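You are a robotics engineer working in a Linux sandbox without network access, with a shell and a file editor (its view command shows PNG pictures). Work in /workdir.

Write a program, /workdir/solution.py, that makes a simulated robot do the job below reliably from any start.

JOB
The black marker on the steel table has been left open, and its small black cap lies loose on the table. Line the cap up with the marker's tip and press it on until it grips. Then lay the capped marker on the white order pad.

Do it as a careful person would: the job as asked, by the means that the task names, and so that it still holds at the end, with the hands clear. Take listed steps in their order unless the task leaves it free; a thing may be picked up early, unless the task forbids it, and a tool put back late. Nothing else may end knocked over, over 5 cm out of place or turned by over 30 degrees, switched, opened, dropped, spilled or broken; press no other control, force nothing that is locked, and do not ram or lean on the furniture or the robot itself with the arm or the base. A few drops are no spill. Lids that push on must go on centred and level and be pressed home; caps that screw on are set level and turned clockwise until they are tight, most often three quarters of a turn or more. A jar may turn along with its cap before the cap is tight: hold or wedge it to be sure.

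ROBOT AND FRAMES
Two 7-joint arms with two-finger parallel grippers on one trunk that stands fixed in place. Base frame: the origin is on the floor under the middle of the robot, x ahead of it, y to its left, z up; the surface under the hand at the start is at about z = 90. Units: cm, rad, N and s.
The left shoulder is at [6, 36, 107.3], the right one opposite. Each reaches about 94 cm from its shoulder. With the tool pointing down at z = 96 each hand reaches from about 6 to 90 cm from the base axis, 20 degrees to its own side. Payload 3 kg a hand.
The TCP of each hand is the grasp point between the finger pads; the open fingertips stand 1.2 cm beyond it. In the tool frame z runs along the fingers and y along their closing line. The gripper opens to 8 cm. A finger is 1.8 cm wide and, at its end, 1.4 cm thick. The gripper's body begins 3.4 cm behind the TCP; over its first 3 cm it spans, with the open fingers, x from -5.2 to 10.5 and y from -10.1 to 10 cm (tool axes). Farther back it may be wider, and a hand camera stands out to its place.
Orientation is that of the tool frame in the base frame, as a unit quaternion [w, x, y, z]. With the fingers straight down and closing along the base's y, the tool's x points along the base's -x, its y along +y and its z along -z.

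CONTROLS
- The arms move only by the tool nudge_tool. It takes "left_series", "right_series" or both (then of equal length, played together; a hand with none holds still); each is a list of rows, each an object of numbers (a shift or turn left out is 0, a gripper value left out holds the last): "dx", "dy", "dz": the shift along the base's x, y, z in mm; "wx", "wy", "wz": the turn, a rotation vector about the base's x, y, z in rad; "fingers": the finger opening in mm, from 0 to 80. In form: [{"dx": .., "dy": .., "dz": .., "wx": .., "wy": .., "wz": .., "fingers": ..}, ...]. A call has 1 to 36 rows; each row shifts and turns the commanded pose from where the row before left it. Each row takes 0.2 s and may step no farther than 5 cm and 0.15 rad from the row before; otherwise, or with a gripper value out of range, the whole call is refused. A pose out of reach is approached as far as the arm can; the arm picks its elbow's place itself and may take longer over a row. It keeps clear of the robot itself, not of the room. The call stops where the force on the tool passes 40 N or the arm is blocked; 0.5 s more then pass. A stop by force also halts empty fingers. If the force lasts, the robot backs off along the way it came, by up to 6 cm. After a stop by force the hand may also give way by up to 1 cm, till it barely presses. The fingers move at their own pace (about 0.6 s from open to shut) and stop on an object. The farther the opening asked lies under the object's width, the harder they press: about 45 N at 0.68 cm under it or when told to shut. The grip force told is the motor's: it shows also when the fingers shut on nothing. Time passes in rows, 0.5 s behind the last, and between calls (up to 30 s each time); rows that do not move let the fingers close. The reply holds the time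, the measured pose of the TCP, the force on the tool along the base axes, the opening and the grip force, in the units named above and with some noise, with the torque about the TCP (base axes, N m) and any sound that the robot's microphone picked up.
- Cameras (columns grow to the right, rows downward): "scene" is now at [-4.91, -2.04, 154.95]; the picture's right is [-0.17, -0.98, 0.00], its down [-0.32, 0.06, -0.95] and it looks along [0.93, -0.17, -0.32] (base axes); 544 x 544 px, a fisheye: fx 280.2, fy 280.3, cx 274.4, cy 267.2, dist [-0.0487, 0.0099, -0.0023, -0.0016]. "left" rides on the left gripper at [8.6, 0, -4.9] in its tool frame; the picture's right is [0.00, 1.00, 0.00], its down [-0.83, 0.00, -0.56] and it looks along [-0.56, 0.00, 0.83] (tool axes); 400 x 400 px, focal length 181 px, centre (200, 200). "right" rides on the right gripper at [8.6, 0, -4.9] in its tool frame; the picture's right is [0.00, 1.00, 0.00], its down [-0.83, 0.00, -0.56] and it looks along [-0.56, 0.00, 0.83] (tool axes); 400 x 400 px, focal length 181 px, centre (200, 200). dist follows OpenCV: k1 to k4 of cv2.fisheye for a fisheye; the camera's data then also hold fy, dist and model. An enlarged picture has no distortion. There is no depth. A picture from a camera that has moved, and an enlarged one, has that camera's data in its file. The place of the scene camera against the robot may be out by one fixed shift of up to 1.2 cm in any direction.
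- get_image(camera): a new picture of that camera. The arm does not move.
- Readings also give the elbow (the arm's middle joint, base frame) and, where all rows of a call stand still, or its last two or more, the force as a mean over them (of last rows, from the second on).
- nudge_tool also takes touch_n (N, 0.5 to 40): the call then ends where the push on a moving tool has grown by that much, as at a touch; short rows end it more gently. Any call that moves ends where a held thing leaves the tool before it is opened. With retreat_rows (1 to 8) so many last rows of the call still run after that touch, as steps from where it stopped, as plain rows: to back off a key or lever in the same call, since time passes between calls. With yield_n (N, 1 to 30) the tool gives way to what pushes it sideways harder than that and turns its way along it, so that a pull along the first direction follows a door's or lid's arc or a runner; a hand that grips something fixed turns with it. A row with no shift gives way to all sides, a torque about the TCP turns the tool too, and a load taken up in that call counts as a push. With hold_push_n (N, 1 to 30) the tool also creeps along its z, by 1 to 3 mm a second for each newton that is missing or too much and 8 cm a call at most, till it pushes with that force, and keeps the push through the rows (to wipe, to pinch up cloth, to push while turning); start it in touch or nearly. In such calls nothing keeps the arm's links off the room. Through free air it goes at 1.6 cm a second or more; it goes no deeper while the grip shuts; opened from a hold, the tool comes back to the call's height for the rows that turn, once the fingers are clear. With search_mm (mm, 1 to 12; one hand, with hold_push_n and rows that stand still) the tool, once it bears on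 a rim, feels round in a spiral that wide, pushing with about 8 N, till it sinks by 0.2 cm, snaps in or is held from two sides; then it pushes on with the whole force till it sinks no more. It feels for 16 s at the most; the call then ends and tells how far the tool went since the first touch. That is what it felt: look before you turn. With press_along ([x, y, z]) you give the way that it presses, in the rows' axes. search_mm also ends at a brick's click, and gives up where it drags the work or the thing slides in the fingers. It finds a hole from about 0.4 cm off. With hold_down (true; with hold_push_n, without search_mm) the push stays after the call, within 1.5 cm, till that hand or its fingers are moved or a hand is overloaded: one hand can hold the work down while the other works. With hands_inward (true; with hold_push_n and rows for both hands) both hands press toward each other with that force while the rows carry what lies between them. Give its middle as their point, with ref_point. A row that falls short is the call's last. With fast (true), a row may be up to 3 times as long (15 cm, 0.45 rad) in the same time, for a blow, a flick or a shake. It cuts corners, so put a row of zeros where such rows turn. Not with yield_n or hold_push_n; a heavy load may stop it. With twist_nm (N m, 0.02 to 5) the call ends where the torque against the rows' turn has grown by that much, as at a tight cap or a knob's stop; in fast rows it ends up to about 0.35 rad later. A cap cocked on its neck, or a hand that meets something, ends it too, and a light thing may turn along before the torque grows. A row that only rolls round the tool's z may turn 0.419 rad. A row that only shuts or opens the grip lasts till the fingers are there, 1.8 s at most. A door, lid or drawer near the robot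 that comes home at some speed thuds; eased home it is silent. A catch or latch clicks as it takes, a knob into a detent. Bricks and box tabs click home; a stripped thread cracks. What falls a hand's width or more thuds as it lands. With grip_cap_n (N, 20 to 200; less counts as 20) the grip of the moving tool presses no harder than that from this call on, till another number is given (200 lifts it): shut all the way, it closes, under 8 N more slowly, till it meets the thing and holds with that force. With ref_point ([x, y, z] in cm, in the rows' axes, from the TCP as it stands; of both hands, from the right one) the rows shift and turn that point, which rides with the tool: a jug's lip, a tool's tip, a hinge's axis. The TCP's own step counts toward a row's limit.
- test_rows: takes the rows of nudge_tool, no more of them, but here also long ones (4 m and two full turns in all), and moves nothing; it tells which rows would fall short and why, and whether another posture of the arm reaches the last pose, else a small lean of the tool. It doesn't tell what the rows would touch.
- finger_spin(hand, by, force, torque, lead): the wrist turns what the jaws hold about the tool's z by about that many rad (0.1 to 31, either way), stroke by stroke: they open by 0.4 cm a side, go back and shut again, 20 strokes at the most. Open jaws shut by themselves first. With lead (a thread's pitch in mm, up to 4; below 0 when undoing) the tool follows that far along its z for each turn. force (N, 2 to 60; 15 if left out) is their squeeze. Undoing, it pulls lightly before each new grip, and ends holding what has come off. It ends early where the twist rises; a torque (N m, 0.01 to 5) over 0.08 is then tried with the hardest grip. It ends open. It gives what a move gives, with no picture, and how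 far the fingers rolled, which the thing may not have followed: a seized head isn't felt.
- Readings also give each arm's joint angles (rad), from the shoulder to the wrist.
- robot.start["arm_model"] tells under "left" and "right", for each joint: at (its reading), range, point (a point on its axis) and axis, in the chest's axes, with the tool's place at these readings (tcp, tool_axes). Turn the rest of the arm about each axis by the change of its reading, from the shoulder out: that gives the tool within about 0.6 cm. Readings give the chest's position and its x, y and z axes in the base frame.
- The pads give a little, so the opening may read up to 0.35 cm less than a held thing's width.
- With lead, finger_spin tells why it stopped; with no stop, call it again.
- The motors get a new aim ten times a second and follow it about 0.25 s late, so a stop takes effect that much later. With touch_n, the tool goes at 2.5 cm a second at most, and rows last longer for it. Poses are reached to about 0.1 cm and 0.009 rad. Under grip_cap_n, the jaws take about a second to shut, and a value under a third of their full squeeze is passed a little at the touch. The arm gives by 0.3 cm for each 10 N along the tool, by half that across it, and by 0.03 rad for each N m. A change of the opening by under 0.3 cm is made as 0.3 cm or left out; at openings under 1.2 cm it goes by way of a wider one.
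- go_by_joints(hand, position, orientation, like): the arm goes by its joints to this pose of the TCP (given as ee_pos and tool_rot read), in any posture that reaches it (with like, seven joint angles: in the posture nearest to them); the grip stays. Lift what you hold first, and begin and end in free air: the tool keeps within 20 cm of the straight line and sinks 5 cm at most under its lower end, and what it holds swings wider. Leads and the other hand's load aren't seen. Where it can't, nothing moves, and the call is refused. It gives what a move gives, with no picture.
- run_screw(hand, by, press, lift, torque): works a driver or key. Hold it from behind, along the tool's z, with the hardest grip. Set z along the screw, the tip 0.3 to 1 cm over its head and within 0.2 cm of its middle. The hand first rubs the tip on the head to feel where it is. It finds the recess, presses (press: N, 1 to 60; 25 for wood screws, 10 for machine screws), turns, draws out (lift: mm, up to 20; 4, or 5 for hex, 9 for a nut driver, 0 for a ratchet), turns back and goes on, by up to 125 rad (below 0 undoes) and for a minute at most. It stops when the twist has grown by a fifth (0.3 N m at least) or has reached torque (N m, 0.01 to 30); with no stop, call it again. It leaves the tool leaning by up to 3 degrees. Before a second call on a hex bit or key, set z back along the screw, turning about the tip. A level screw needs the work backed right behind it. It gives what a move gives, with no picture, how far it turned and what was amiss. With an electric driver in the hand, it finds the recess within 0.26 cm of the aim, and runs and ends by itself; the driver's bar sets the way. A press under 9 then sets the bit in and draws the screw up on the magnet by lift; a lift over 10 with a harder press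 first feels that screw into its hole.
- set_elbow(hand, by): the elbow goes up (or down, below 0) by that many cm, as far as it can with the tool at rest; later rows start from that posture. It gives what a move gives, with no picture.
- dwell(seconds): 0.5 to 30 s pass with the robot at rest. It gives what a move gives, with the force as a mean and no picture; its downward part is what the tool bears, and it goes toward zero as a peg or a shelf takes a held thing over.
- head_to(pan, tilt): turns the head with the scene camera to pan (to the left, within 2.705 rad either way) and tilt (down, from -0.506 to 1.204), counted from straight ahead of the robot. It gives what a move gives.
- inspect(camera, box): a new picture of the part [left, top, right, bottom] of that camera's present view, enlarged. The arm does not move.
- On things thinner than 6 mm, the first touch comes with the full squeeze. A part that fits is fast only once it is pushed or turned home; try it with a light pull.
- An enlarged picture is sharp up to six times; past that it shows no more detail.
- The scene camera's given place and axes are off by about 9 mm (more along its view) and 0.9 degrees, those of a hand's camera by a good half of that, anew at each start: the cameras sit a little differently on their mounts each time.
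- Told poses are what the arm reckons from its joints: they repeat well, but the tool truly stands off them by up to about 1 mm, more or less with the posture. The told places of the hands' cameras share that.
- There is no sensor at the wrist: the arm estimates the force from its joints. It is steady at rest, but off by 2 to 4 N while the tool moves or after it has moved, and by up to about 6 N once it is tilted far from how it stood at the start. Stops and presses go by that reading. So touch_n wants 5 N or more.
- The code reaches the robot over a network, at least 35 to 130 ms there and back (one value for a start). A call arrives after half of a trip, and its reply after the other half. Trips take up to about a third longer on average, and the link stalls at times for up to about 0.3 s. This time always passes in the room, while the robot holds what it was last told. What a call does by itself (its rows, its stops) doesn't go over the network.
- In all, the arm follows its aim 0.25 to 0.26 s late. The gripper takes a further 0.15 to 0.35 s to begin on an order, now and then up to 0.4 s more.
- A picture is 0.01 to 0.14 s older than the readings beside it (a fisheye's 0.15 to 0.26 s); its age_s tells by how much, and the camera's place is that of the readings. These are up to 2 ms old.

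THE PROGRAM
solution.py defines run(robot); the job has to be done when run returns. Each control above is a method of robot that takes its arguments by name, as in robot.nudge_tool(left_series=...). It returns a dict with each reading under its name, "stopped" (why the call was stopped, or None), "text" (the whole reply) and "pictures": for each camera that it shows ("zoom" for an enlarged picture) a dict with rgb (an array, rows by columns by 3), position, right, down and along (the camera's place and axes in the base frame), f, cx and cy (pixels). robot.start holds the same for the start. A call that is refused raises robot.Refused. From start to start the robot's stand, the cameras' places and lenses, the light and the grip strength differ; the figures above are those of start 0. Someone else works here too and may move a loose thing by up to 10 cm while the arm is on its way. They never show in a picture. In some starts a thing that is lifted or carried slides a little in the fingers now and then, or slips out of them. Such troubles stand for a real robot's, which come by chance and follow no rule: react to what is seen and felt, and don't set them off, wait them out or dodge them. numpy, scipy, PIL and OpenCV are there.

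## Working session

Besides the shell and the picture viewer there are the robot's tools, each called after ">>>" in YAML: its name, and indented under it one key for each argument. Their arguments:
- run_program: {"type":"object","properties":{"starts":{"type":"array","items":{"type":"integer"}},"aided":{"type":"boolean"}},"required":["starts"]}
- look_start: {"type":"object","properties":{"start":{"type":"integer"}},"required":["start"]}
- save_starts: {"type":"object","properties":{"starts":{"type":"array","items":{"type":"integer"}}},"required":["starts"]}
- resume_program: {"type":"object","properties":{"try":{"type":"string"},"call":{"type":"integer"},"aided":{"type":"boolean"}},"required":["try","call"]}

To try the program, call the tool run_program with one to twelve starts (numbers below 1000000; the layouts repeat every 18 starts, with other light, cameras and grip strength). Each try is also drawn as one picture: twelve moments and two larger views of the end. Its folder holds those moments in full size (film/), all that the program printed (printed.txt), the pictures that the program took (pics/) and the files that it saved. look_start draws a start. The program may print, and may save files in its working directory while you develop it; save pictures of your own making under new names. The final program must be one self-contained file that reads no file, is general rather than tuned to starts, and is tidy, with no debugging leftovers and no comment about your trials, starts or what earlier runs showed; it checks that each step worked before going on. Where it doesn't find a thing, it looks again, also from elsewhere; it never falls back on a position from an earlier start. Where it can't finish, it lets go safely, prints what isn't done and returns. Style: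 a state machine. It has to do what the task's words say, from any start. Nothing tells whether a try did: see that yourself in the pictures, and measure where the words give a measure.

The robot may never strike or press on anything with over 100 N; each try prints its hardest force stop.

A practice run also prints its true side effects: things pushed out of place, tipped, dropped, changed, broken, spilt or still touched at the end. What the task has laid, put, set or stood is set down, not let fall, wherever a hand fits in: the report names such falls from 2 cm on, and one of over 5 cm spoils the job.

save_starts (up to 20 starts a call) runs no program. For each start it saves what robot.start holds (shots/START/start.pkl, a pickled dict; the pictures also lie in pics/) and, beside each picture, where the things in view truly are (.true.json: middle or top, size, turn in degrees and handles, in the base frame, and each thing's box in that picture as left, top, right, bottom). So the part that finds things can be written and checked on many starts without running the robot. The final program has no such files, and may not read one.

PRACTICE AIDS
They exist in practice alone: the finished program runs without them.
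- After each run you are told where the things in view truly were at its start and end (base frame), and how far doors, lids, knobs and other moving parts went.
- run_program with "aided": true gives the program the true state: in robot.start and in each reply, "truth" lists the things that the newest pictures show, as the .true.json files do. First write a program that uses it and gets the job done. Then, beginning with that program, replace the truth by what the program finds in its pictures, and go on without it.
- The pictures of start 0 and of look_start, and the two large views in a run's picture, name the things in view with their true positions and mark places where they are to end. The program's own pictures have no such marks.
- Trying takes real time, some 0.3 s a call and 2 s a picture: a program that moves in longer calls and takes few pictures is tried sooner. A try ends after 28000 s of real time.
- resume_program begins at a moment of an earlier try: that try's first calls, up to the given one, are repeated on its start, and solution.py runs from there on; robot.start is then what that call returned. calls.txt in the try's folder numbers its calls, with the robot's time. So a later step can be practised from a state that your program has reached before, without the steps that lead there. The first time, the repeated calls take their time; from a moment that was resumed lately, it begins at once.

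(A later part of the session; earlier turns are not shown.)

```bash
cd /workdir && cat src/c_find.py src/d_held.py src/d_room.py
```

```text
def bar(z_from, z_to, radius):
    return [(z_from, radius), (z_to, radius)]


# The marker's origin is the shoulder on which the cap seats; the cap's origin is the middle of its mouth.
BARREL = [(-10.08, 0.57)] + bar(-9.78, -8.1, 0.72) + bar(-8.1, -1.57, 0.748) + bar(-1.57, 0, 0.72)
BARREL_RINGS = [BARREL[0], (-8.1, 0.748), (-1.57, 0.748)]
NECK_LENGTH, TIP_LENGTH = 1.8, 3.28
NIB = [(NECK_LENGTH, 0.32), (2.6, 0.18), (3.12, 0.155), (TIP_LENGTH, 0.06)]
MARKER = Turned(BARREL + bar(0, NECK_LENGTH, 0.555) + NIB, BARREL_RINGS + [(0, 0.72), (NECK_LENGTH, 0.555)])
CAP = Turned([(-4.35, 0.59)] + bar(-3.95, 0, 0.81), [(-4.35, 0.59), (0, 0.81)], bore=0.6, blunt=[(-3.95, 0.81)])
CAPPED = Turned(BARREL + bar(0, 3.95, 0.81) + [(4.35, 0.59)], BARREL_RINGS + [(0, 0.81), (4.35, 0.59)])

TABLE = 90.0
PAD_SIZE, PAD_HEIGHT = np.array([19.7, 12.2]), 0.75
PAD_CORNERS = [(*(signs * PAD_SIZE / 2), 0) for signs in ((1, 1), (-1, 1), (-1, -1), (1, -1))]
PAD_SIDES = [Lines([(start, end, unit(np.add(start, end)), -1)], 0.3)
             for start, end in zip(PAD_CORNERS, PAD_CORNERS[1:] + PAD_CORNERS[:1])]


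def finger_edges(opening):
    """The borders of the two dark finger pads in the tool frame."""
    lines = []
    for side in (1, -1):
        def at(x, y, z):
            return x, side * (opening / 2 + y), z
        lines += [(at(0.717, 0.945, -0.6), at(0.717, 0.945, 0.5), side * Y, 1),
                  (at(0.717, 0.2, 0.92), at(0.717, 0.75, 0.92), Z, 1),
                  (at(0.7, 0.83, -0.597), at(-0.7, 0.775, -0.681), side * Y, 1),
                  (at(-0.85, 0.2, -0.681), at(-0.85, 0.65, -0.681), -Z, 1),
                  (at(0.717, 0.2, -0.597), at(0.717, 0.7, -0.597), Z, 0)]
    return Lines(lines, 0.08)


# ---------------------------------------------------------------------------------------------
# Finding things
# ---------------------------------------------------------------------------------------------
Found = namedtuple('Found', 'shape placed share')
Found.__doc__ = """A thing, its pose, and the share of its outline that the picture bears out."""


def surest(results):
    return max(results, key=lambda found: found.share, default=Found(None, None, 0.0))


def best_shift(sightings, shifts, slack, blockers=()):
    """The shift under which the sightings' outlines have the most support, and that support."""
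    support = sum(sighting.view.support(outline, sighting.placed, shifts, slack)
                  for sighting, outline in zip(sightings, outlines_of(sightings, blockers)))
    return support.max(), shifts[support.argmax()]


def leading(guesses, count):
    """The guesses with the highest scores; the score stands first in each."""
    return sorted(guesses, key=lambda guess: -guess[0])[:count]


def camera_error(views, openings, tool):
    """How the fingers must be moved to lie where the pictures show them, and how well they then fit."""
    camera = views[0].camera
    sightings = [Sighting(view, finger_edges(opening), tool) for view, opening in zip(views, openings)]
    across = span(-1.4, 1.4, 0.07)
    sight = aimed((0, 0, 0), tool[:3, 3] - camera[:3, 3], camera[:3, 0])
    guesses = [best_shift(sightings, moved(sight, grid(across, across, [depth])), 0.06)
               for depth in span(-1.7, 1.7, 0.12)]
    results = []
    for _, shift in leading(guesses, 3):
        def error(numbers):
            return camera @ motion(numbers) @ inverse(camera) @ pose(shift)
        numbers, shares = fit(lambda n: [s._replace(placed=error(n) @ tool) for s in sightings],
                              [0.4] * 3 + [0.004] * 3, (0.15, 0.08, 0.05, 0.04))
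        results.append((shares.mean(), error(numbers)))
    return leading(results, 1)[0]


def lying(shape, middle, heading):
    return aimed(middle, level(heading), Z) @ pose(-shape.middle * Z)


def standing(shape, middle):
    return aimed(middle, -Z, X) @ pose(-shape.middle * Z)


def stands(placed):
    return abs(placed[2, 2]) > 0.9


def middle_of(found):
    return moved(found.placed, found.shape.middle * Z)


def ground_under(found):
    flat, rise = np.hypot(*found.placed[:2, 2]), abs(found.placed[2, 2])
    return middle_of(found)[2] - rise * found.shape.length / 2 - flat * found.shape.radius.max()


def set_on(ground, found, eye):
    """The part moved along the line of sight until it rests at this height."""
    sight = middle_of(found) - eye
    return found._replace(placed=pose(sight * (ground - ground_under(found)) / sight[2]) @ found.placed)


def likeness(sighting, blockers):
    """How much the picture looks like the part: edges all along its outline, dark grey within, lighter round it."""
    view, shape, placed = sighting
    eye = moved(inverse(placed), view.eye)
    outline = outlines_of([sighting], blockers)[0]
    z, radius = outline.points[:, 2], np.hypot(*outline.points.T[:2])
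    border = (outline.darker != 0) & ~np.isclose(radius, shape.bore)
    if border.sum() < 12:
        return 0.0
    pixels, normals = view.trace(outline, placed)
    edges, _, weights = view.edges_near(outline, placed, 0.12)
    scale = view.pixels_per_cm(placed[:3, 3])
    on_edge = (np.linalg.norm(edges - pixels, axis=1) < max(1.2, 0.045 * scale)) * np.minimum(1, weights / 0.35)
    at_end = np.isclose(z, shape.z[0]) | np.isclose(z, shape.z[-1])
    stretch = np.where(at_end, -1 - (z > shape.middle), 2 * ((z - shape.z[0]) // 2.25) + (np.cross(outline.points, eye)[:, 2] > 0))
    stretches = [on_edge[border & (stretch == k)] for k in np.unique(stretch)]
    worst = sorted(part.mean() for part in stretches if len(part) >= 4)[:3]

    def colours(depths):
        outward = scale * (outline.darker[:, None] * normals)[:, None] * depths[..., None]
        return np.log(sampled(view.rgb, (pixels[:, None] + outward)[border]) + 8)

    inside = colours(-radius[:, None] * [0.25, 0.5, 0.8])
    shade = np.median(inside)
    lighter_round = (colours(span(0.75, 1.35, 0.2)).mean(2) > shade + 0.1).mean() / 0.9
    grey = 1.35 - np.ptp(inside, axis=2).mean()
    even = 1.2 - np.abs(np.median(inside.mean(2), axis=1) - shade).mean()
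    in_view = len(z) / len(shape.outline(eye).points) / 0.7
    return (0.8 * on_edge.mean() + 0.2 * np.mean(worst or [0])) * np.clip([lighter_round, grey, even, in_view], 0, 1).prod()


def settle(view, shape, placed, doubt, blockers):
    """Fits a resting part to the picture, starting from a pose that is right to within doubt cm."""
    start = Found(shape, placed, 0.0)
    placed = set_on(np.clip(ground_under(start), TABLE - 0.3, TABLE + PAD_HEIGHT + 0.3), start, view.eye).placed
    pixel = 1 / view.pixels_per_cm(placed[:3, 3])

    def at(numbers):
        tilt = motion([0, 0, 0, numbers[3], numbers[4], 0])
        return pose(numbers[:3]) @ placed @ pose(shape.middle * Z) @ tilt @ pose(-shape.middle * Z)

    tilts = [0.01, 0.01] if stands(placed) else [0.2, 0.05 if shape is CAP else 0.008]
    numbers, _ = fit(lambda n: [Sighting(view, shape, at(n))], [1, 1, 0.5] + tilts,
                     (doubt + 2 * pixel, 0.6 * doubt + pixel, 0.3 * doubt + pixel, 0.04), blockers)
    found = Found(shape, at(numbers), likeness(Sighting(view, shape, at(numbers)), blockers))
    off_the_table = abs(ground_under(found) - TABLE - PAD_HEIGHT / 2)
    return found._replace(share=found.share * np.interp(off_the_table, [1.3, 4], [1, 0.6]))


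def find_near(view, shape, poses, radius, blockers):
    """The best fit of a resting part within radius of any of the given poses."""
    def shifted(placed, shifts, slack):
        support, shift = best_shift([Sighting(view, shape, placed)], shifts, slack, blockers)
        return support, pose(shift) @ placed

    slack = max(0.1, radius / 12)
    around = grid(span(-radius, radius, slack), span(-radius, radius, slack), [0])
    results = []
    for _, placed in leading([shifted(placed, around, slack) for placed in poses], 2):
        results.append(settle(view, shape, placed, 0.3, blockers))
        placed = results[-1].placed
        if not stands(placed) and results[-1].share > 0.15:
            lengthwise = span(-3, 3, 0.04)[:, None] * placed[:3, 2]
            results.append(settle(view, shape, shifted(placed, lengthwise, 0.04)[1], 0.3, blockers))
    return surest(results)


def polished(view, found, blockers):
    """Tries a fit again from places close by, since a shadow can pass for the part's border."""
    for distance in (0.25, 0.12):
        shifts = [distance * level(heading_of(found.placed[:3, 1]) + k * np.pi / 2) for k in range(4)]
        found = surest([found] + [settle(view, found.shape, pose(shift) @ found.placed, 0.1, blockers) for shift in shifts])
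    return found


def reversed_pose(part):
    return part.placed @ aimed(2 * part.shape.middle * Z, -Z, X)


def end_shade(view, cap):
    """How light the end of a lying cap that faces the camera is, against its wall."""
    end = CAP.z[-1] if moved(inverse(cap.placed), view.eye)[2] > CAP.middle else CAP.z[0]
    disc = grid(span(-0.3, 0.3, 0.1), span(-0.3, 0.3, 0.1), [end])
    wall = grid([0.8], span(-0.4, 0.4, 0.1), span(-3.3, -1, 0.2))
    shades = [np.median(sampled(view.grey, view.project(moved(cap.placed, points)))) for points in (disc, wall)]
    return shades[0] / max(shades[1], 1.0)


class Plan:
    """A grid of cells on the table, seen from above, and the room if it has been mapped."""

    def __init__(self, middle, radius, step, room=None):
        self.step, self.room = step, room
        self.xs, self.ys = (np.arange(value - radius, value + radius, step) for value in middle[:2])
        self.shape = len(self.xs), len(self.ys)

    def points(self, height):
        return grid(self.xs, self.ys, [height]).reshape(*self.shape, 3)

    def credit(self, points):
        """Less than 1 for points off the table or within other things, whose edges can pass for a part."""
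        if self.room is None:
            return np.ones(points.shape[:-1])
        on_table = np.interp(points[..., 0] - self.room.front, [-1, 0.5], [0.4, 1])
        return on_table * np.interp(self.room.distance(points), [-0.3, 1], [0.68, 1])

    def picture(self, view, height):
        """The view laid flat on the plane at this height, and where it shows that plane."""
        pixels = view.project(self.points(height))
        sigma = 0.35 * self.step * view.pixels_per_cm(view.eye + view.camera[:3, 2] * (view.eye[2] - height))
        return sampled(blurred(view.rgb, max(sigma, 0.3)), pixels), view.shows(pixels)

    def strip_mean(self, image, heading, length, width):
        reach = int(np.hypot(length, width) / 2 / self.step) + 1
        offsets = grid(*[np.arange(-reach, reach + 1) * self.step] * 2, [0]) @ turn(heading * Z)[:3, :2]
        kernel = np.clip((np.array([length, width]) / 2 - np.abs(offsets)) / self.step + 0.5, 0, 1).prod(1)
        return cv2.filter2D(image, -1, (kernel / kernel.sum()).reshape(2 * reach + 1, -1))

    def beside(self, image, offset):
        return ndimage.shift(image, -np.round(offset[:2] / self.step), order=0, mode='nearest')

    def peaks(self, score, apart, count):
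        """The cells of the highest local maxima."""
        is_peak = (score == ndimage.maximum_filter(score, int(2 * apart / self.step) + 1)) & (score > 0)
        return [tuple(cell) for cell in sorted(np.argwhere(is_peak), key=lambda c: -score[tuple(c)])[:count]]


def dark_bars(view, plan, height, length, count):
    """Middles and headings of the most distinct dark bars of about this length at this height."""
    rgb, shown = plan.picture(view, height)
    light, credit = np.log(rgb.max(2) + 10), plan.credit(plan.points(height)) ** 4
    headings = np.arange(24) * np.pi / 24
    scores = np.zeros((len(headings), *plan.shape), np.float32)
    for heading, score in zip(headings, scores):
        along, across = level(heading), level(heading + np.pi / 2)
        piece = plan.strip_mean(light, heading, length / 4, 0.9)
        inside = np.where(shown, piece, np.inf)
        contrast = np.minimum(plan.beside(piece, 1.7 * across), plan.beside(piece, -1.7 * across)) - inside
        pieces = [plan.beside(credit * contrast, t * length * along) for t in (-0.27, 0, 0.27)]
        ends = [plan.beside(piece, side * (0.5 * length + 2.0) * along) - inside for side in (1, -1)]
        least = np.maximum(np.min(pieces + (ends if length < 6 else []), axis=0), 0)
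        score[:] = least / (least + 0.15)
    best_headings = headings[ndimage.gaussian_filter1d(scores, 1, axis=0, mode='wrap').argmax(0)]
    return [(plan.points(height)[cell], best_headings[cell])
            for cell in plan.peaks(blurred(scores.max(0), 1), length / 6 + 1, count)]


def lies_alike(one, other, distance):
    """Whether two fits put the part at the same place."""
    ends = [moved(found.placed, found.shape.axis()[[0, -1]]) for found in (one, other)]
    reversed_too = [ends[1][::-1]] if one.shape is CAPPED else []
    return any(np.linalg.norm((ends[0] - end)[:, :2], axis=1).max() < distance for end in [ends[1]] + reversed_too)


def part_guesses(view, plan, shapes):
    """Places in the plan where the view shows something like one of the shapes, each with its likely poses."""
    length, count = shapes[0].length, min(12, round(len(plan.xs) * plan.step / shapes[0].length) + 1)
    guesses = [(shape, [lying(shape, middle, heading + flip + offset / length) for offset in (-0.9, 0, 0.9)])
               for middle, heading in dark_bars(view, plan, TABLE + 0.9, length, count)
               for shape in shapes for flip in (0, np.pi)]
    if CAP in shapes:
        guesses += [(CAP, [standing(CAP, middle)]) for middle, _ in dark_bars(view, plan, TABLE + 2.3, 2.6, count)]
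    return guesses


def find_parts(view, plan, shapes, blockers):
    """Fits of the shapes resting at different places in the plan, apart from the blockers; the best first."""
    def merit(found):
        return found.share * np.percentile(plan.credit(moved(found.placed, found.shape.axis())), 25)

    fits = [find_near(view, shape, poses, 1 + shape.length / 12, blockers)
            for shape, poses in part_guesses(view, plan, shapes)]
    results, taken = [], list(blockers)
    for found in sorted(fits, key=merit, reverse=True):
        if all(shape.distance(moved(inverse(placed), middle_of(found))) > 0.4 for shape, placed in taken):
            results.append(polished(view, found, blockers) if found.share > 0.25 and len(results) < 2 else found)
            taken.append((found.shape, found.placed))
    return [found._replace(share=merit(found)) for found in sorted(results, key=merit, reverse=True)]


def find_pad(view, plan, blockers):
    """The best fit of the order pad, a light rectangle, anywhere in the plan."""
    rgb, shown = plan.picture(view, TABLE + PAD_HEIGHT)
    light = np.log(rgb.min(2) + 10)
    shown = ndimage.binary_erosion(shown, iterations=3)
    light = light[tuple(ndimage.distance_transform_edt(~shown, return_distances=False, return_indices=True))]
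    headings = span(-np.pi / 2, np.pi / 2, 0.08)
    scores = np.zeros((len(headings), *plan.shape))
    for heading, score in zip(headings, scores):
        for quarter, (reach, length) in enumerate([PAD_SIZE, PAD_SIZE[::-1]] * 2):
            outward = level(heading + quarter * np.pi / 2)
            strip = np.where(shown, plan.strip_mean(light, heading_of(outward), 1.0, length - 2), np.nan)
            step = plan.beside(strip, (reach / 2 - 0.7) * outward) - plan.beside(strip, (reach / 2 + 0.7) * outward)
            score += np.nan_to_num(np.maximum(step, -0.03) / (np.abs(step) + 0.15))
    results = []
    for cell in plan.peaks(scores.max(0), 3.0, 8):
        start = pose(plan.points(TABLE + PAD_HEIGHT)[cell]) @ turn(headings[scores[:, cell[0], cell[1]].argmax()] * Z)

        def at(numbers):
            return start @ motion([*numbers[:3], 0, 0, numbers[3]])

        numbers, shares = fit(lambda n: [Sighting(view, side, at(n)) for side in PAD_SIDES],
                              [1, 1, 0.3, 0.1], (1.2, 0.8, 0.5, 0.4, 0.3), blockers)
        results.append(Found(None, at(numbers), shares.mean()))
    return surest(results)


# ---------------------------------------------------------------------------------------------
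# Measuring how the parts sit in the hands
# ---------------------------------------------------------------------------------------------
Hold = namedtuple('Hold', 'shape grip')
Hold.__doc__ = """A held part and its pose in the tool frame."""


def likely_grips(views, tool, hold, blockers, play):
    """Roughly where a held part may sit: between the pads it can slide, by up to play cm, and pivot.

    Gives the two likeliest grips and then the likeliest one without a pivot.
    """
    along, slack = hold.grip[:3, 2], max(0.04, play / 20)
    steps = grid(span(-play, play, slack), span(-0.2, 0.2, 0.1), span(-play / 2, play / 2, slack))
    shifts = steps @ np.array([along, Y, np.cross(along, Y)]) @ tool[:3, :3].T

    def guess(pivot):
        grip = turn(pivot * Y) @ hold.grip
        sightings = [Sighting(view, hold.shape, tool @ grip) for view in views]
        support, shift = best_shift(sightings, shifts, slack, blockers)
        return support - 0.3 * abs(pivot) / hold.shape.length, pose(shift @ tool[:3, :3]) @ grip

    guesses = [guess(pivot) for pivot in span(-0.25 * play, 0.25 * play, 0.25 / hold.shape.length)]
    scores = np.array([score for score, _ in guesses])
    peaks = [guesses[k] for k in np.flatnonzero(scores == ndimage.maximum_filter1d(scores, 3))]
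    return [grip for _, grip in leading(peaks, 2) + [guess(0.0)]]


def registered(view, parts, blockers):
    """The view with its camera shifted sideways so that parts whose poses are known lie on their pictures."""
    view = copy(view)
    for radius, slack in ((4.5, 0.15), (0.5, 0.04)):
        shifts = grid(*[span(-radius, radius, slack)] * 2) @ view.camera[:3, :2].T
        shift = best_shift([Sighting(view, *part) for part in parts], shifts, slack, blockers)[1]
        view.camera = pose(-shift) @ view.camera
    return view


Measure = namedtuple('Measure', 'score shares holds places errors views')
Measure.__doc__ = """A fit of both held parts: the share of each outline that each view bears out, the holds, the
poses of the parts, and how far the two hands and the scene camera stand off their told poses."""


def fit_holds(views, tools, holds, blockers, errors=np.zeros(18)):
    """Fits both held parts to the pictures of the two hands' cameras and, last, the scene camera."""
    frame = pose((tools[0] + tools[1])[:3, 3] / 2, views[2].camera[:3, :3])

    def state(numbers):
        motions = [motion(six) for six in numbers.reshape(-1, 6)]
        offsets = [frame @ error @ inverse(frame) for error in motions[2:]]
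        now = [hold._replace(grip=slide @ hold.grip) for hold, slide in zip(holds, motions)]
        return now, [offset @ tool @ hold.grip for offset, tool, hold in zip(offsets, tools, now)], offsets

    def sightings_at(numbers):
        _, places, offsets = state(numbers)
        return [Sighting(view, hold.shape, inverse(offset) @ placed)
                for view, offset in zip(views, offsets) for hold, placed in zip(holds, places)]

    slide, hand, head = [0.3, 0.05, 0.3, 0.008, 0.04, 0.008], [0.1] * 3 + [0.004] * 3, [0.2, 0.2, 1.0] + [0.014] * 3
    numbers, shares = fit(sightings_at, 2 * slide + 2 * hand + head, (0.2, 0.14, 0.1, 0.07, 0.05, 0.04, 0.03),
                          blockers, np.append(np.zeros(12), errors))
    return Measure(np.sqrt(shares).sum(), shares.reshape(3, 2), *state(numbers)[:2], numbers[12:], views)


def measure_holds(views, tools, holds, blockers, play):
    """Where the cap and the marker sit in the hands: the best fit from many starts."""
    def with_marker(grip):
        scene = registered(views[2], [(CAP, tools[0] @ cap.grip), (MARKER, tools[1] @ grip)], blockers)
        return fit_holds([*views[:2], scene], tools, [cap, Hold(MARKER, grip)], blockers)

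    def with_cap(grip, errors):
        return fit_holds(best.views, tools, [Hold(CAP, grip), best.holds[1]], blockers, errors)

    cap, marker = holds
    grips = likely_grips(views[:2], tools[1], marker, blockers + [(CAP, tools[0] @ cap.grip)], play)
    best, = leading(map(with_marker, grips + [marker.grip]), 1)
    grips = likely_grips(best.views, tools[0], cap, blockers + [(MARKER, tools[1] @ best.holds[1].grip)], play / 2)
    best, = leading([best] + [with_cap(grip, np.zeros(18)) for grip in grips], 1)
    for _ in range(3):
        score, grip = best.score, best.holds[0].grip
        pivoted = [with_cap(grip @ turn(pivot * X), best.errors) for pivot in (-0.1, -0.05, 0.05, 0.1)]
        shifted = [with_cap(grip, best.errors + side * shift) for shift in 0.25 * np.eye(3, 18) for side in (1, -1)]
        best, = leading([best] + pivoted + shifted, 1)
        if best.score < score + 0.04:
            break
    return best
# ---------------------------------------------------------------------------------------------
# What stands about on the table
# ---------------------------------------------------------------------------------------------
def without_strays(points):
    return points[cKDTree(points).query_ball_point(points, 1.0, return_length=True) >= 12]


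def stereo_points(views):
    """Points on the edges in the first view; the others come in pairs taken to either side of it."""
    first = views[0]
    details = [np.arctan((blurred(view.grey, 0.5) - blurred(view.grey, 2.5)) / 6) for view in views]
    pixels = grid(np.arange(first.size[1]), np.arange(first.size[0]))[:, ::-1].reshape(*first.size[::-1], 2)
    rays = np.dstack([(pixels - first.centre) / first.focal, np.ones(first.grey.shape)]) @ first.camera[:3, :3].T
    nearness = np.linspace(0.002, 1 / 14, 160)
    costs = np.zeros((len(nearness), *first.grey.shape), np.float32)
    for cost, near in zip(costs, nearness):
        misfits = []
        for view, detail in zip(views[1:], details[1:]):
            places = view.project(first.eye + rays / near).astype(np.float32)
            seen = cv2.remap(detail, places, None, cv2.INTER_LINEAR, borderValue=9)
            misfits.append(blurred(np.minimum((seen - details[0]) ** 2, 1), 1.8))
        for one, other in zip(misfits[::2], misfits[1::2]):
            cost += 0.4 * np.minimum(one, other) + 0.05 * (one + other)
    best = costs.argmin(0)
    lowest = costs.min(0)
    rival = np.where(np.abs(np.arange(len(nearness))[:, None, None] - best) > 6, costs, np.inf).min(0)
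    texture = blurred(details[0] ** 2, 1.8)
    sure = (lowest < 0.4 * rival) & (lowest < 0.3 * texture) & (np.abs(details[0]) > 0.12 + 0.1 * first.noise)
    sure &= first.shows(pixels, 6) & (best > 0) & (best < len(nearness) - 1)
    before, after = (np.take_along_axis(costs, np.clip(best + k, 0, len(costs) - 1)[None], 0)[0] for k in (-1, 1))
    exact = best + 0.5 * (before - after) / np.maximum(before - 2 * lowest + after, 1e-9)
    return without_strays(first.eye + rays[sure] / np.interp(exact[sure], np.arange(len(nearness)), nearness)[:, None])


class Room:
    """The table, the pad and the things round them, from points seen on them; the parts are left out.

    Only top edges show reliably, so each point counts as a column that is the wider the higher it is.
    """

    def __init__(self, points, pad, parts):
        self.pad = pad
        self.front = np.percentile(points[np.abs(points[:, 2] - TABLE) < 1, 0], 2)
        for part in parts:
            points = points[part.shape.distance(moved(inverse(part.placed), points)) > 1.2]
        x, _, z = points.T
        lowest = TABLE + np.where(self.within_pad(points) > -0.5, 5, 2)  # The pad's ruled lines mislead the stereo.
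        points = without_strays(points[(z > lowest) & (z < TABLE + 32) & (x > self.front - 3)])
        self.corner, self.step = np.array([35.0, -55.0, TABLE - 2]), 0.5
        heights = np.zeros((140, 220), np.float32)
        for row, column, layer in (points[points[:, 2].argsort()] - self.corner) / self.step:
            cv2.circle(heights, (round(16 * column), round(16 * row)), round(16 * 0.08 * layer), layer, -1, shift=4)
        solid = np.arange(90) < heights[..., None]
        solid[-1, -1, 0] = True
        self.field = self.step * (ndimage.distance_transform_edt(~solid) - ndimage.distance_transform_edt(solid))

    def distance(self, points):
        cells = np.moveaxis((points - self.corner) / self.step, -1, 0)
        return ndimage.map_coordinates(self.field, cells, order=1, mode='nearest')

    def within_pad(self, points):
        """How far inside the pad's border each point lies."""
        return (PAD_SIZE / 2 - np.abs(moved(inverse(self.pad), points)[..., :2])).min(-1)

    def ground(self, points):
        return TABLE + PAD_HEIGHT * (self.within_pad(points) > 0)

    def ways_to_lie(self, cap):
        """Poses in which the cap may lie, about as this one does: level, or with one end propped on the pad."""
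        middle, heading = moved(cap, CAP.middle * Z) * [1, 1, 0], heading_of(cap[:3, 2])
        ways = [(self.ground(middle) + CAP.radius.max(), 0)]
        for side in (1, -1):
            upper, lower = self.within_pad(middle + np.outer([2, -2], side * level(heading)))
            if upper > max(-1, lower - 0.5) and lower < 1:
                ways.append((TABLE + 1.35, 0.28 * side))
        return [aimed(middle + height * Z, level(heading + offset) + slope * Z, Z) @ pose(-CAP.middle * Z)
                for height, slope in ways for offset in (-0.22, 0, 0.22)]
```

```bash
cd /workdir && cat src/e_poses.py src/f_arms.py
```

```text
# ---------------------------------------------------------------------------------------------
# The hand, and the poses in which it takes, joins and puts down the parts
# ---------------------------------------------------------------------------------------------
FINGER = [[(-0.9, 0.9), (0, 1.4), (-1.3, 1.1)], [(-1, 1), (0.6, 2.05), (-2.1, -1.1)], [(-1, 1), (0.6, 2.7), (-3.4, -1.9)]]
PALM = [[(-2.1, 2.1), (-10.1, 10.1), (-10.4, -3.6)], [(-5.2, -2), (-1.75, 1.75), (-7.7, -4)]]
CAMERA = [[(7, 10.6), (-2, 2), (-7.6, -4.2)], [(2, 7), (-0.7, 0.7), (-10, -6)]]
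WRIST = [[(-4.5, 4.5), (-2.6, 2.6), (-24, -10)], [(-2.6, 2.6), (-4.5, 4.5), (-24, -10)],
         [(-7, -2), (-7.5, -2), (-14.5, -10.5)]]
MOST_HEADING = 2.1


def fingers(opening):
    return [[x, sorted(side * (opening / 2 + np.array(y))), z] for x, y, z in FINGER for side in (1, -1)]


def whole_hand(opening):
    return Boxes(fingers(opening) + PALM + CAMERA + WRIST)


@lru_cache(maxsize=None)
def hand_surface(opening):
    return whole_hand(opening).surface(1.3)


def facing(heading, position=(0, 0, 0), lean=0.0):
    """The tool pointing down, its camera looking toward the heading; a lean raises the camera's side."""
    return aimed(position, -Z, -level(heading)) @ turn(lean * Y)


def above(tool):
    """The pose from which the hand comes down to this one."""
    return pose(5.5 * Z + 2.5 * unit(tool[:3, 0] * [1, 1, 0])) @ tool


def between(start, end, step):
    """Poses from start to end, at most step apart. Turns count from pointing down, so no wrist winds up."""
    first, last = (np.concatenate([tool[:3, 3], turn_between(facing(0), tool)]) for tool in (start, end))
    length = max(np.linalg.norm((last - first)[:3]), 25 * np.linalg.norm((last - first)[3:]), 0.1 * step)
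    return [motion(first + t * (last - first)) @ facing(0) for t in span(0, 1, step / length)]


Way = namedtuple('Way', 'flip along lean')
Way.__doc__ = """How a lying part is taken: the hand's heading against the part's, where on its axis, and the lean."""
BEST_WAY = {MARKER: Way(0, -4.5, 0), CAP: Way(np.pi, -2.4, 0.75), CAPPED: Way(0, CAPPED.middle, 0)}
LEANS = [-0.42, -0.3, -0.17, 0, 0.3, 0.6, 0.75]
SKEWS = [-0.8, -0.55, -0.3, 0.3, 0.55, 0.8]
Grasp = namedtuple('Grasp', 'cost tool opening usable')


def least_height(lean):
    """The height of the TCP at which the fingertips just clear the ground."""
    return 0.2 + 1.2 * np.cos(lean) + 0.9 * abs(np.sin(lean))


def lying_grasp(placed, way, room):
    point = moved(placed, way.along * Z)
    height = max(room.ground(point), point[2] - 1.4) + least_height(way.lean)
    return facing(heading_of(placed[:3, 2]) + way.flip, (*point[:2], height), way.lean)


def wrist_turn(tool):
    return abs(heading_of(-tool[:3, 0]))


def grasps(part, room):
    """The ways to take a resting part. One that is not usable only serves to shift the part."""
    shape, placed, _ = part
    if stands(placed):
        point = moved(placed, -3.3 * Z)
        point[2] = max(room.ground(point) + 3.3, point[2] - 0.6)
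        return [Grasp(abs(heading) + 4 - opening, facing(heading, point), opening, True)
                for heading, opening in grid(span(-1.6, 1.6, 0.4), [4, 2.8])]
    best, options = BEST_WAY[shape], []
    front_end = -0.7 if shape is MARKER else shape.z[-1] - 0.7
    spots = [(z, 0) for z in best.along + 0.8 * np.arange(-9, 9) if shape.z[0] + 0.7 < z < front_end]
    if shape is CAP:  # So short a thing may be taken askew: the closing fingers turn it.
        spots += [(best.along, skew) for skew in SKEWS]
    for (along, skew), flip, lean, width in product(spots, [0, np.pi], LEANS, [4, 2.8] + [2.3] * (shape is not CAP)):
        tool, opening = lying_grasp(placed, Way(flip + skew, along, lean), room), round(width + 2.2 * abs(skew), 1)
        fingertips = moved(tool, grid([-0.9, 0.9], [-opening / 2 - 1.4, opening / 2 + 1.4], [1.2]))
        step_up = max(0, room.ground(fingertips).max() + least_height(lean) - tool[2, 3])
        shallow = step_up > 0.4 and middle_of(part)[2] < TABLE + 1.2
        behind, off_lean = best.along - along, abs(best.lean - lean)
        suited = flip == best.flip and -0.1 < behind < 1.7 and off_lean < 0.2 and abs(skew) < 0.6
        usable = (suited or shape is CAPPED) and not shallow
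        cost = (0.8 * abs(behind) + (5 * off_lean if usable else 10 + 5 * abs(lean)) + wrist_turn(tool) + 5 * abs(skew)
                + 0.4 * (4 - width) ** 3 + 10 * max(0, shape.z[0] + 1.3 - along) + 15 * shallow)
        if wrist_turn(tool) < MOST_HEADING:
            options.append(Grasp(cost, pose(step_up * Z) @ tool, opening, usable))
    return options


def grip_on(part, tool):
    """How a part sits in the hand once the fingers have centred it; its x axis is their closing line."""
    middle = moved(inverse(tool), middle_of(part))
    axis = part.placed[:3, 2] @ tool[:3, :3]
    return aimed(middle * [1, 0, 1], axis * [1, 0, 1], Y) @ pose(-part.shape.middle * Z)


def putting(hold, heading, point):
    """The pose of the tool at which the held part rests with its middle over this point of the ground."""
    x, _, z = hold.grip[:3, 2]
    upright = hold.shape is CAP and stands(hold.grip)
    lean = np.arctan(-x / z if upright else z / x)
    middle = moved(facing(heading, lean=lean) @ hold.grip, hold.shape.middle * Z)
    height = hold.shape.length / 2 if upright else hold.shape.radius.max()
    return facing(heading, point + max(height, least_height(lean) + middle[2]) * Z - middle, lean)


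def presented(shoulder, heading):
    """The pose of the marker for capping: its tip points across the table and a little upward."""
    return aimed(shoulder, level(heading) + np.tan(0.44) * Z, level(heading + np.pi / 2))


def opposite(marker, gap, offset=(0, 0)):
    """The pose of the cap in line with the marker, its mouth this far from the seat."""
    return marker @ aimed((*offset, gap), -Z, -Y)


def waiting(marker):
    """The pose from which the cap comes level toward the marker's tip."""
    return pose(4.5 * unit(marker[:3, 2] * [1, 1, 0])) @ opposite(marker, 4.5)


# ---------------------------------------------------------------------------------------------
# The robot
# ---------------------------------------------------------------------------------------------
LEFT, RIGHT = HANDS = 'left', 'right'
OTHER = {LEFT: RIGHT, RIGHT: LEFT}
SIDE = {LEFT: 1, RIGHT: -1}
MOST_ROWS = 36


class Trouble(Exception):
    """A step did not work out."""


class NoRoom(Trouble):
    """No pose or way that was considered is both clear and in reach."""


def camera_of(picture):
    return pose(picture['position'], np.column_stack([picture['right'], picture['down'], picture['along']]))


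def rows_through(poses):
    """The rows that lead through these poses; what one row loses by rounding, the next makes up."""
    aim, rows = poses[0], []
    for target in poses[1:]:
        shift, spin = np.round(10 * (target - aim)[:3, 3], 1), np.round(turn_between(aim, target), 3)
        aim = pose(aim[:3, 3] + shift / 10, (turn(spin) @ aim)[:3, :3])
        rows.append(dict(zip(('dx', 'dy', 'dz', 'wx', 'wy', 'wz'), map(float, [*shift, *spin]))))
    return rows


class Arms:
    """The two hands, what they hold, and the cameras."""

    def __init__(self, robot):
        self.robot = robot
        self.reading = robot.start
        self.lenses = dict(robot.start['pictures'])
        self.mounts = {hand: inverse(self.tool(hand)) @ camera_of(self.lenses[hand]) for hand in HANDS}
        self.holds = {}
        self.heard = ''

    def call(self, control, **arguments):
        try:
            reply = getattr(self.robot, control)(**arguments)
        except self.robot.Refused as refusal:
            raise Trouble(f'{control} was refused: {refusal}') from refusal
        if 'left_ee_pos' in reply:
            self.reading = reply
        self.heard += f" {reply.get('heard', '')}"
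        return reply

    def tool(self, hand):
        w, x, y, z = self.reading[f'{hand}_tool_rot']
        return pose(self.reading[f'{hand}_ee_pos'], Rotation.from_quat([x, y, z, w]).as_matrix())

    def gap(self, hand):
        return self.reading[f'{hand}_finger_gap']

    def force(self, hand):
        return np.array(self.reading.get(f'{hand}_mean force', self.reading[f'{hand}_contact_force']))

    def held_pose(self, hand):
        return self.tool(hand) @ self.holds[hand].grip

    def grips_something(self, hand):
        return 1.0 < self.gap(hand) < 2.2

    def reaches(self, hand, poses):
        poses = [poses[round(k)] for k in np.linspace(0, len(poses) - 1, min(len(poses), MOST_ROWS))]
        return 'every row is in reach' in self.call('test_rows', **{f'{hand}_series': rows_through(poses)})['text']

    def move(self, goals, step=3.0, still=1, **options):
        """Moves the hands together, each straight toward its goal, and then keeps still for some rows."""
        series = {hand: rows_through(between(self.tool(hand), goal, step)) for hand, goal in goals.items()}
        count = max(map(len, series.values())) + still
        for first in range(0, count, MOST_ROWS):
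            rows = {f'{hand}_series': (rows + [{}] * count)[first:min(first + MOST_ROWS, count)]
                    for hand, rows in series.items()}
            if self.call('nudge_tool', **rows, **options)['stopped']:
                break
        for hand in self.holds:
            if not self.grips_something(hand):
                raise Trouble(f'the part has slipped out of the {hand} hand')

    def go(self, goals, slack=0.6, **options):
        """A move that has to arrive within slack cm."""
        self.move(goals, **options)
        for hand, goal in goals.items():
            if not near(self.tool(hand), goal, slack, slack / 12):
                raise Trouble(f"the {hand} hand did not get there ({self.reading['stopped']})")

    def set_fingers(self, hand, opening):
        if abs(self.gap(hand) - opening) > 0.2:
            self.call('nudge_tool', **{f'{hand}_series': [{'fingers': float(10 * opening)}, {}, {}]})

    def enlarged(self, camera, centre, half):
        size = self.lenses[camera]['rgb'].shape[0]
        half = int(np.clip(half, size / 12, size / 2))
        column, row = map(int, np.clip(centre, half, size - half))
        box = [column - half, row - half, column + half, row + half]
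        return self.call('inspect', camera=camera, box=box)['pictures']['zoom']

    def view(self, hand, centre, half):
        picture = self.enlarged(hand, centre, half)
        return View(picture, self.tool(hand) @ self.mounts[hand])

    def look(self, hand, point, radius):
        """The view from this hand of what lies within radius of the point."""
        lens = self.lenses[hand]
        x, y, depth = moved(inverse(self.tool(hand) @ self.mounts[hand]), point)
        scale = lens['f'] / max(depth, 1.0)
        return self.view(hand, (lens['cx'] + scale * x, lens['cy'] + scale * y), scale * radius)

    def look_from_head(self, point):
        """The closest view of the point that the scene camera gives."""
        lens = self.lenses['scene']
        sight = unit(moved(inverse(camera_of(lens)), point))
        centre = (lens['cx'], lens['cy']) + lens['f'] * np.arccos(sight[2]) * unit(sight[:2])
        picture = self.enlarged('scene', centre, 0)
        return View(picture, camera_of(picture))

    def lower_head(self):
        self.call('head_to', pan=0.0, tilt=0.7)
        self.lenses['scene'] = self.call('get_image', camera='scene')['pictures']['scene']

    def calibrate(self, hand):
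        """Learns how the camera really sits on the hand from its view of the open fingers."""
        views = [self.view(hand, (column, 300), 70) for column in (90, 310)]
        share, error = camera_error(views, [8, 8], self.tool(hand))
        if share < 0.5:
            raise Trouble(f'the {hand} camera does not show the fingers clearly')
        self.mounts[hand] = inverse(error @ self.tool(hand)) @ views[0].camera

    def blockers(self):
        """The parts of the hands that can hide something from a camera."""
        return [(Boxes(fingers(self.gap(hand) + 0.1) + PALM), self.tool(hand)) for hand in HANDS]
```

```bash
cd /workdir && cat src/g_skills.py
```

```text
# ---------------------------------------------------------------------------------------------
# Skills: choosing poses, getting there, finding and handling the parts
# ---------------------------------------------------------------------------------------------
Stance = namedtuple('Stance', 'hand tool opening hold margin least')
Stance.__doc__ = """A hand at a pose, its opening and its load, with the room that it should have and must have."""
Option = namedtuple('Option', 'cost stances result')
FAINT, POSSIBLE, LIKELY, PAD_SEEN = 0.4, 0.55, 0.66, 0.86
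CERTAIN = {MARKER: 0.77, CAPPED: 0.72, CAP: 0.87, None: PAD_SEEN}
UNDECIDED_SHADE = 0.52
LEAST_GAP_ON_CAP = 1.45
LOOKOUTS = [((-4, 0), 14), ((-10, -8), 22), ((2, 8), 30)]


class Skills:
    """What the states of the job are made of. The cap belongs to the left hand, the marker to the right."""

    def __init__(self, robot):
        self.arms = Arms(robot)
        self.holds = self.arms.holds
        self.room = None
        self.shapes = {LEFT: [CAP], RIGHT: [MARKER]}
        self.resting = {}
        self.failed_grasps = []

    def other_part(self, hand):
        """The other hand's part, if it is known where it is, as a list of shape and pose."""
        other = OTHER[hand]
        if other in self.holds:
            return [(self.holds[other].shape, self.arms.held_pose(other))]
        return [self.resting[other][:2]] if other in self.resting and self.resting[other].share else []

    def stance(self, hand, tool, margin=2.0):
        least = min(margin, margin / 2) - 0.7
        return Stance(hand, tool, round(self.arms.gap(hand), 1), self.holds.get(hand), margin, least)

    def clearance(self, stance, obstacles):
        """The least room round a hand and its load. Fingers and load may come five times as near the ground."""
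        points, radii = hand_surface(stance.opening), np.zeros(len(hand_surface(stance.opening)))
        if stance.hold:
            axis = moved(stance.hold.grip, stance.hold.shape.axis())
            points, radii = np.vstack([points, axis]), np.append(radii, np.full(len(axis), 0.5))
        world = moved(stance.tool, points)
        gaps = [self.room.distance(world) - radii,
                np.where((points[:, 2] > -1) | (radii > 0), 5, 1) * (world[:, 2] - self.room.ground(world))]
        gaps += [shape.distance(moved(inverse(placed), world)) - radii for shape, placed in obstacles]
        return np.min(gaps)

    def obstacles(self, hand):
        other = OTHER[hand]
        return [(whole_hand(self.arms.gap(other)), self.arms.tool(other))] + self.other_part(hand)

    def choose(self, options, obstacles, reachable, what):
        """The result of the cheapest option that has room and is in reach; a tight fit adds to the cost."""
        best, limit = None, np.inf
        for option in sorted(options, key=lambda option: option.cost):
            cost = option.cost
            for stance in option.stances:
                if cost < limit:
                    room = self.clearance(stance, obstacles)
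                    lack = max(0, stance.margin - room)
                    cost = max(cost, option.cost + 8 * lack * (1 + lack)) if room > stance.least else np.inf
            if cost < limit and reachable(option):
                best, limit = option, cost
        if best is None:
            raise NoRoom(f'there is no room to {what}')
        return best.result

    def can_take(self, stance):
        """Whether the arm reaches the stance with a little to spare."""
        hand, beyond = stance.hand, pose(level(-0.6 * SIDE[stance.hand])) @ stance.tool
        return self.arms.reaches(hand, between(self.arms.tool(hand), stance.tool, 8) + [beyond])

    def in_reach(self, option):
        return all(map(self.can_take, option.stances[::2]))

    def travel(self, hand, goal):
        """Takes the hand to the goal, straight or by the shortest way over or in front of what stands between."""
        def way(corners):
            return [tool for start, end in zip(corners, corners[1:]) for tool in between(start, end, 2.5)]

        def stance_at(tool):
            margins = [room - 0.2 + 0.15 * np.linalg.norm((tool - end)[:3, 3]) for end, room in zip(ends, rooms)]
            return self.stance(hand, tool, min(2.0, *margins))

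        ends, obstacles = [self.arms.tool(hand), goal], self.obstacles(hand)
        rooms = [self.clearance(self.stance(hand, end), obstacles) for end in ends]
        top, routes = max(end[2, 3] for end in ends), [(0, ends)]
        for rise, back in grid([0, 3, 6, 10, 15, 21, 28], [0, 3, 6, 10, 15]):
            corners = [pose((-back, 0, top + rise - end[2, 3])) @ end for end in ends]
            over_the_edge = (hand in self.holds) * max(0, self.room.front + 3 - min(end[0, 3] for end in corners))
            routes.append((1 + 0.25 * rise + 0.3 * back + over_the_edge, [ends[0], *corners, goal]))
        options = [Option(cost, map(stance_at, way(route)), route) for cost, route in routes]
        route = self.choose(options, obstacles, lambda option: self.arms.reaches(hand, way(option.result)),
                            f'move the {hand} hand')
        for corner in route[1:]:
            if not near(self.arms.tool(hand), corner, 0.05, 0.005):
                self.arms.go({hand: corner}, slack=1.5)

    def travel_to_any(self, hand, goals, what):
        """Takes the hand to the cheapest of these goals, given as cost and pose, that has room."""
        options = [Option(cost, [self.stance(hand, tool, 2.5)], tool) for cost, tool in goals]
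        self.travel(hand, self.choose(options, self.obstacles(hand), self.in_reach, what))

    def park(self, hand):
        self.travel(hand, facing(0, (46, 33 * SIDE[hand], TABLE + 30)))

    def make_way(self, hand, point):
        """Takes this hand aside, so that the other one can work at the point."""
        if SIDE[hand] * (self.arms.tool(hand)[1, 3] - point[1]) > 23:
            return
        if hand not in self.holds:
            return self.park(hand)
        goals = []
        for inward, aside, height, heading in grid([5, 8, 11], [25, 28], [8, 10, 13, 16, 20, 25, 31], [-0.4, 0, 0.4]):
            place = self.room.front + inward, point[1] + SIDE[hand] * aside, TABLE + height
            goals.append((0.4 * (11 - inward) + 0.2 * (aside - 25) + 0.5 * height + abs(heading), facing(heading, place)))
        self.travel_to_any(hand, goals, 'wait')

    def lookouts(self, hand, point):
        """Takes the hand to one place after another from which to see the point; gives a radius to search."""
        for offset, radius in LOOKOUTS:
            place = point[:2] + offset
            self.make_way(OTHER[hand], place)
            goals = [(0.03 * (height - 10 - radius) ** 2 + back + 2 * aside,
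                      facing(0, (place[0] - back, place[1] + SIDE[hand] * aside, TABLE + height)))
                     for height, back, aside in grid([24, 29, 35, 40], [0, 6, 12], [0, 6, 12])]
            self.travel_to_any(hand, goals, 'look from above')
            yield radius

    def search(self, hand, shapes, point, radius, blockers):
        """Looks over the table round the point, and then closely at each likely place."""
        def parts_round(place, reach, step):
            plan = Plan(place, 1.25 * reach, step, self.room)
            return find_parts(self.arms.look(hand, place, reach), plan, shapes, blockers)

        blockers, best = self.arms.blockers() + blockers, surest([])
        for guess in parts_round(np.array([*point[:2], TABLE]), radius + 3, 0.3)[:6 if CAP in shapes else 3]:
            for found in parts_round(middle_of(guess), 0.6 * shapes[0].length + 3.5, 0.25):
                seen_twice = found.shape is guess.shape and lies_alike(found, guess, 1.0)
                best = surest([best, found, found._replace(share=seen_twice * (found.share + guess.share) / 2)])
            if best.share > CERTAIN[best.shape]:
                break
        return best

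    def note_marker(self, point, radius):
        """The marker's end can pass for the cap, so the left hand first sees whether the marker lies round here."""
        marker = self.search(LEFT, self.shapes[RIGHT], point, radius, [])
        if marker.share > CERTAIN[marker.shape]:
            self.resting[RIGHT] = marker

    def locate(self, hand):
        """Finds this hand's part anew, beginning where it was last known to be."""
        self.resting[hand] = self.resting[hand]._replace(share=0.0)
        point, best = middle_of(self.resting[hand]), surest([])
        for radius in self.lookouts(hand, point):
            if hand == LEFT and RIGHT in self.resting:
                self.note_marker(point, radius)
            best = surest([best, self.search(hand, self.shapes[hand], point, radius, self.other_part(hand))])
            if best.share > LIKELY:
                break
        if best.share < POSSIBLE:
            raise Trouble(f'the part for the {hand} hand is not to be seen')
        self.resting[hand] = self.oriented(hand, best)
        return self.resting[hand]

    def look_at_end(self, hand, cap, outward):
        """Looks at the end of the lying cap that points this way; gives its shade and a new fit of the cap."""
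        middle, goals = middle_of(cap), []
        for height, heading in grid([14, 19, 25, 31], span(-2, 2, 0.25)):
            eye = (facing(heading) @ self.arms.mounts[hand])[:3, 3]
            if outward @ level(heading) < 0.1:
                tool = facing(heading, middle + height * (Z + 0.65 * outward) - eye)
                goals.append((0.3 * height + 2 * abs(heading), tool))
        try:
            self.travel_to_any(hand, goals, 'look at the end of the cap')
        except NoRoom:
            return UNDECIDED_SHADE, cap
        view = self.arms.look(hand, middle, 4.5)
        seen = self.fit_again(hand, view, cap, [cap.placed, reversed_pose(cap)])
        return (end_shade(view, seen), seen) if seen.share > POSSIBLE else (UNDECIDED_SHADE, cap)

    def oriented(self, hand, part):
        """A lying cap is looked at from either end: the darker one is its mouth. Other parts need no such look."""
        if part.shape is not CAP or stands(part.placed):
            return part
        self.make_way(OTHER[hand], middle_of(part))
        forward, rough = level(heading_of(part.placed[:3, 2])), part._replace(share=POSSIBLE)
        (front, back), fits = zip(*(self.look_at_end(hand, rough, side * forward) for side in (1, -1)))
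        cap = surest(fits)
        return cap if (front < back) == (cap.placed[:3, 2] @ forward > 0) else cap._replace(placed=reversed_pose(cap))

    def fit_again(self, hand, view, part, starts):
        def best_from(poses):
            fits = [find_near(view, part.shape, [placed], 1.5, blockers) for placed in poses]
            return polished(view, surest(fits), blockers)

        blockers = self.arms.blockers() + self.other_part(hand)
        if part.shape is not CAP or stands(part.placed):
            return best_from(starts)
        # One view tells the distance of so short a thing badly, but the ground that it lies on is known.
        cap = best_from([placed for start in starts for placed in self.room.ways_to_lie(start)])
        return set_on(TABLE if abs(cap.placed[2, 2]) > 0.14 else self.room.ground(middle_of(cap)), cap, view.eye)

    def look_closely(self, hand):
        """Fits the resting part again, at or near the place where it is thought to be."""
        part = self.resting[hand]
        view = self.arms.look(hand, middle_of(part), 0.5 * part.shape.length + 3)
        return self.fit_again(hand, view, part, [part.placed] + [reversed_pose(part)] * (part.shape is not CAP))

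    def locate_pad(self, hand):
        point = self.room.pad[:3, 3]
        for radius in self.lookouts(hand, point):
            pad = find_pad(self.arms.look(hand, point, radius + 8), Plan(point, radius + 12, 0.4), self.arms.blockers())
            if pad.share > PAD_SEEN:
                self.room.pad = pad.placed
                return
        raise Trouble('the order pad is not to be seen')

    def hover(self, hand):
        """Chooses how to take the resting part, and brings the opened hand above that grasp."""
        part = self.resting[hand]
        self.make_way(OTHER[hand], middle_of(part))
        options = []
        for grasp in grasps(part, self.room):
            # The map is fuller than the things are, and the hand comes down by touch: a tight fit may be tried.
            stances = [Stance(hand, tool, grasp.opening, None, 1.2, -1.0) for tool in (grasp.tool, above(grasp.tool))]
            failures = sum(near(grasp.tool, tool, 0.6, 0.1) for tool in self.failed_grasps)
            options.append(Option(grasp.cost + 12 * failures, stances, grasp))
        grasp = self.choose(options, self.obstacles(hand), self.in_reach, f'take the part with the {hand} hand')
        self.arms.set_fingers(hand, grasp.opening)
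        self.travel(hand, above(grasp.tool))
        return grasp

    def approach(self, hand):
        """Brings the open fingers round the part, following it if it is not where it was; returns the grasp."""
        if not self.resting[hand].share:
            self.locate(hand)
        grasp = self.hover(hand)
        for _ in range(6):
            expected, seen = self.resting[hand], self.look_closely(hand)
            borne_out = seen.share > (FAINT if lies_alike(seen, expected, 0.8) else LIKELY)
            self.resting[hand] = seen if borne_out else self.locate(hand)
            grasp = self.hover(hand)
            if lies_alike(self.resting[hand], expected, 0.35):
                self.failed_grasps.append(grasp.tool)
                self.arms.go({hand: grasp.tool}, step=1.0, touch_n=8)
                return grasp
        raise Trouble(f'the part for the {hand} hand does not stay in place')

    def pick_up(self, hand):
        """Takes and lifts the part; tells whether the grip is one to work with."""
        grasp = self.approach(hand)
        part = self.resting[hand]
        if grasp.usable and part.shape is not CAPPED:
            seen = self.look_closely(hand)
            if seen.share > CERTAIN[part.shape] and not lies_alike(seen, part, 0.6):
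                raise Trouble(f'the part has moved under the {hand} hand')
        self.arms.set_fingers(hand, 0)
        if not self.arms.grips_something(hand) or (part.shape is CAP and self.arms.gap(hand) < LEAST_GAP_ON_CAP):
            self.resting[hand] = part._replace(share=0.0)
            raise Trouble(f'the {hand} hand has missed its part')
        self.holds[hand] = Hold(part.shape, grip_on(self.resting.pop(hand), self.arms.tool(hand)))
        self.failed_grasps.clear()
        self.arms.go({hand: pose(4 * Z) @ self.arms.tool(hand)}, step=1.0)
        return grasp.usable

    def put_stances(self, hand, tool):
        return [Stance(hand, pose(rise * Z) @ tool, 2.8, self.holds[hand], 2.0, 0.3) for rise in (0.3, 4)]

    def put_down(self, hand, tool):
        """Lowers the held part to this pose until it is borne, lets go and draws the hand away."""
        self.travel(hand, pose(4 * Z) @ tool)
        self.arms.move({hand: pose(0.6 * Z) @ tool}, step=0.5, touch_n=8)
        self.arms.move({hand: pose(-0.5 * Z) @ tool}, step=0.25, touch_n=8)
        if self.arms.tool(hand)[2, 3] > tool[2, 3] + 1.0:
            raise Trouble('something is in the way where the part is to lie')
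        self.let_go(hand)

    def let_go(self, hand):
        self.resting[hand] = Found(self.holds[hand].shape, self.arms.held_pose(hand), 1.0)
        del self.holds[hand]
        self.arms.set_fingers(hand, 2.8)
        self.arms.go({hand: pose(5.5 * Z) @ self.arms.tool(hand)}, step=1.0)

    def set_aside(self, hand):
        """Puts the held part on a free, flat spot, away from the other one, where it can be taken in the best way."""
        hold, now, options = self.holds[hand], self.arms.tool(hand), []
        for inward, y, heading in grid([4.5, *span(6, 20, 2)], span(-24, 21, 2.5), span(-2, 2, 0.2)):
            point = np.array([self.room.front + inward, y, 0])
            tool = putting(hold, heading, point + self.room.ground(point) * Z)
            placed = tool @ hold.grip
            axis = moved(placed, hold.shape.axis())
            again = tool if stands(placed) else lying_grasp(placed, BEST_WAY[hold.shape], self.room)
            on_pad, from_edge = self.room.within_pad(axis), axis[:, 0].min() - self.room.front
            flat = on_pad.max() < -1.5 or on_pad.min() > 1.5
            if flat and from_edge > 3 and wrist_turn(again) < MOST_HEADING - 0.3:
                apart = min([14] + [shape.distance(moved(inverse(at), axis)).min() for shape, at in self.other_part(hand)])
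                cost = (0.15 * np.linalg.norm((tool - now)[:3, 3]) + np.linalg.norm(turn_between(now, tool))
                        + 1.5 * wrist_turn(again) + 14 - apart + 0.3 * max(0, 8 - from_edge)
                        + 0.6 * max(0, -SIDE[hand] * y - 6))
                stances = [Stance(hand, at, 4.0, None, 2.4, -0.3) for at in (pose(0.3 * Z) @ again, above(again))]
                options.append(Option(cost, self.put_stances(hand, tool) + stances, tool))
        self.put_down(hand, self.choose(options, self.obstacles(hand), self.in_reach, 'put the part down'))
```

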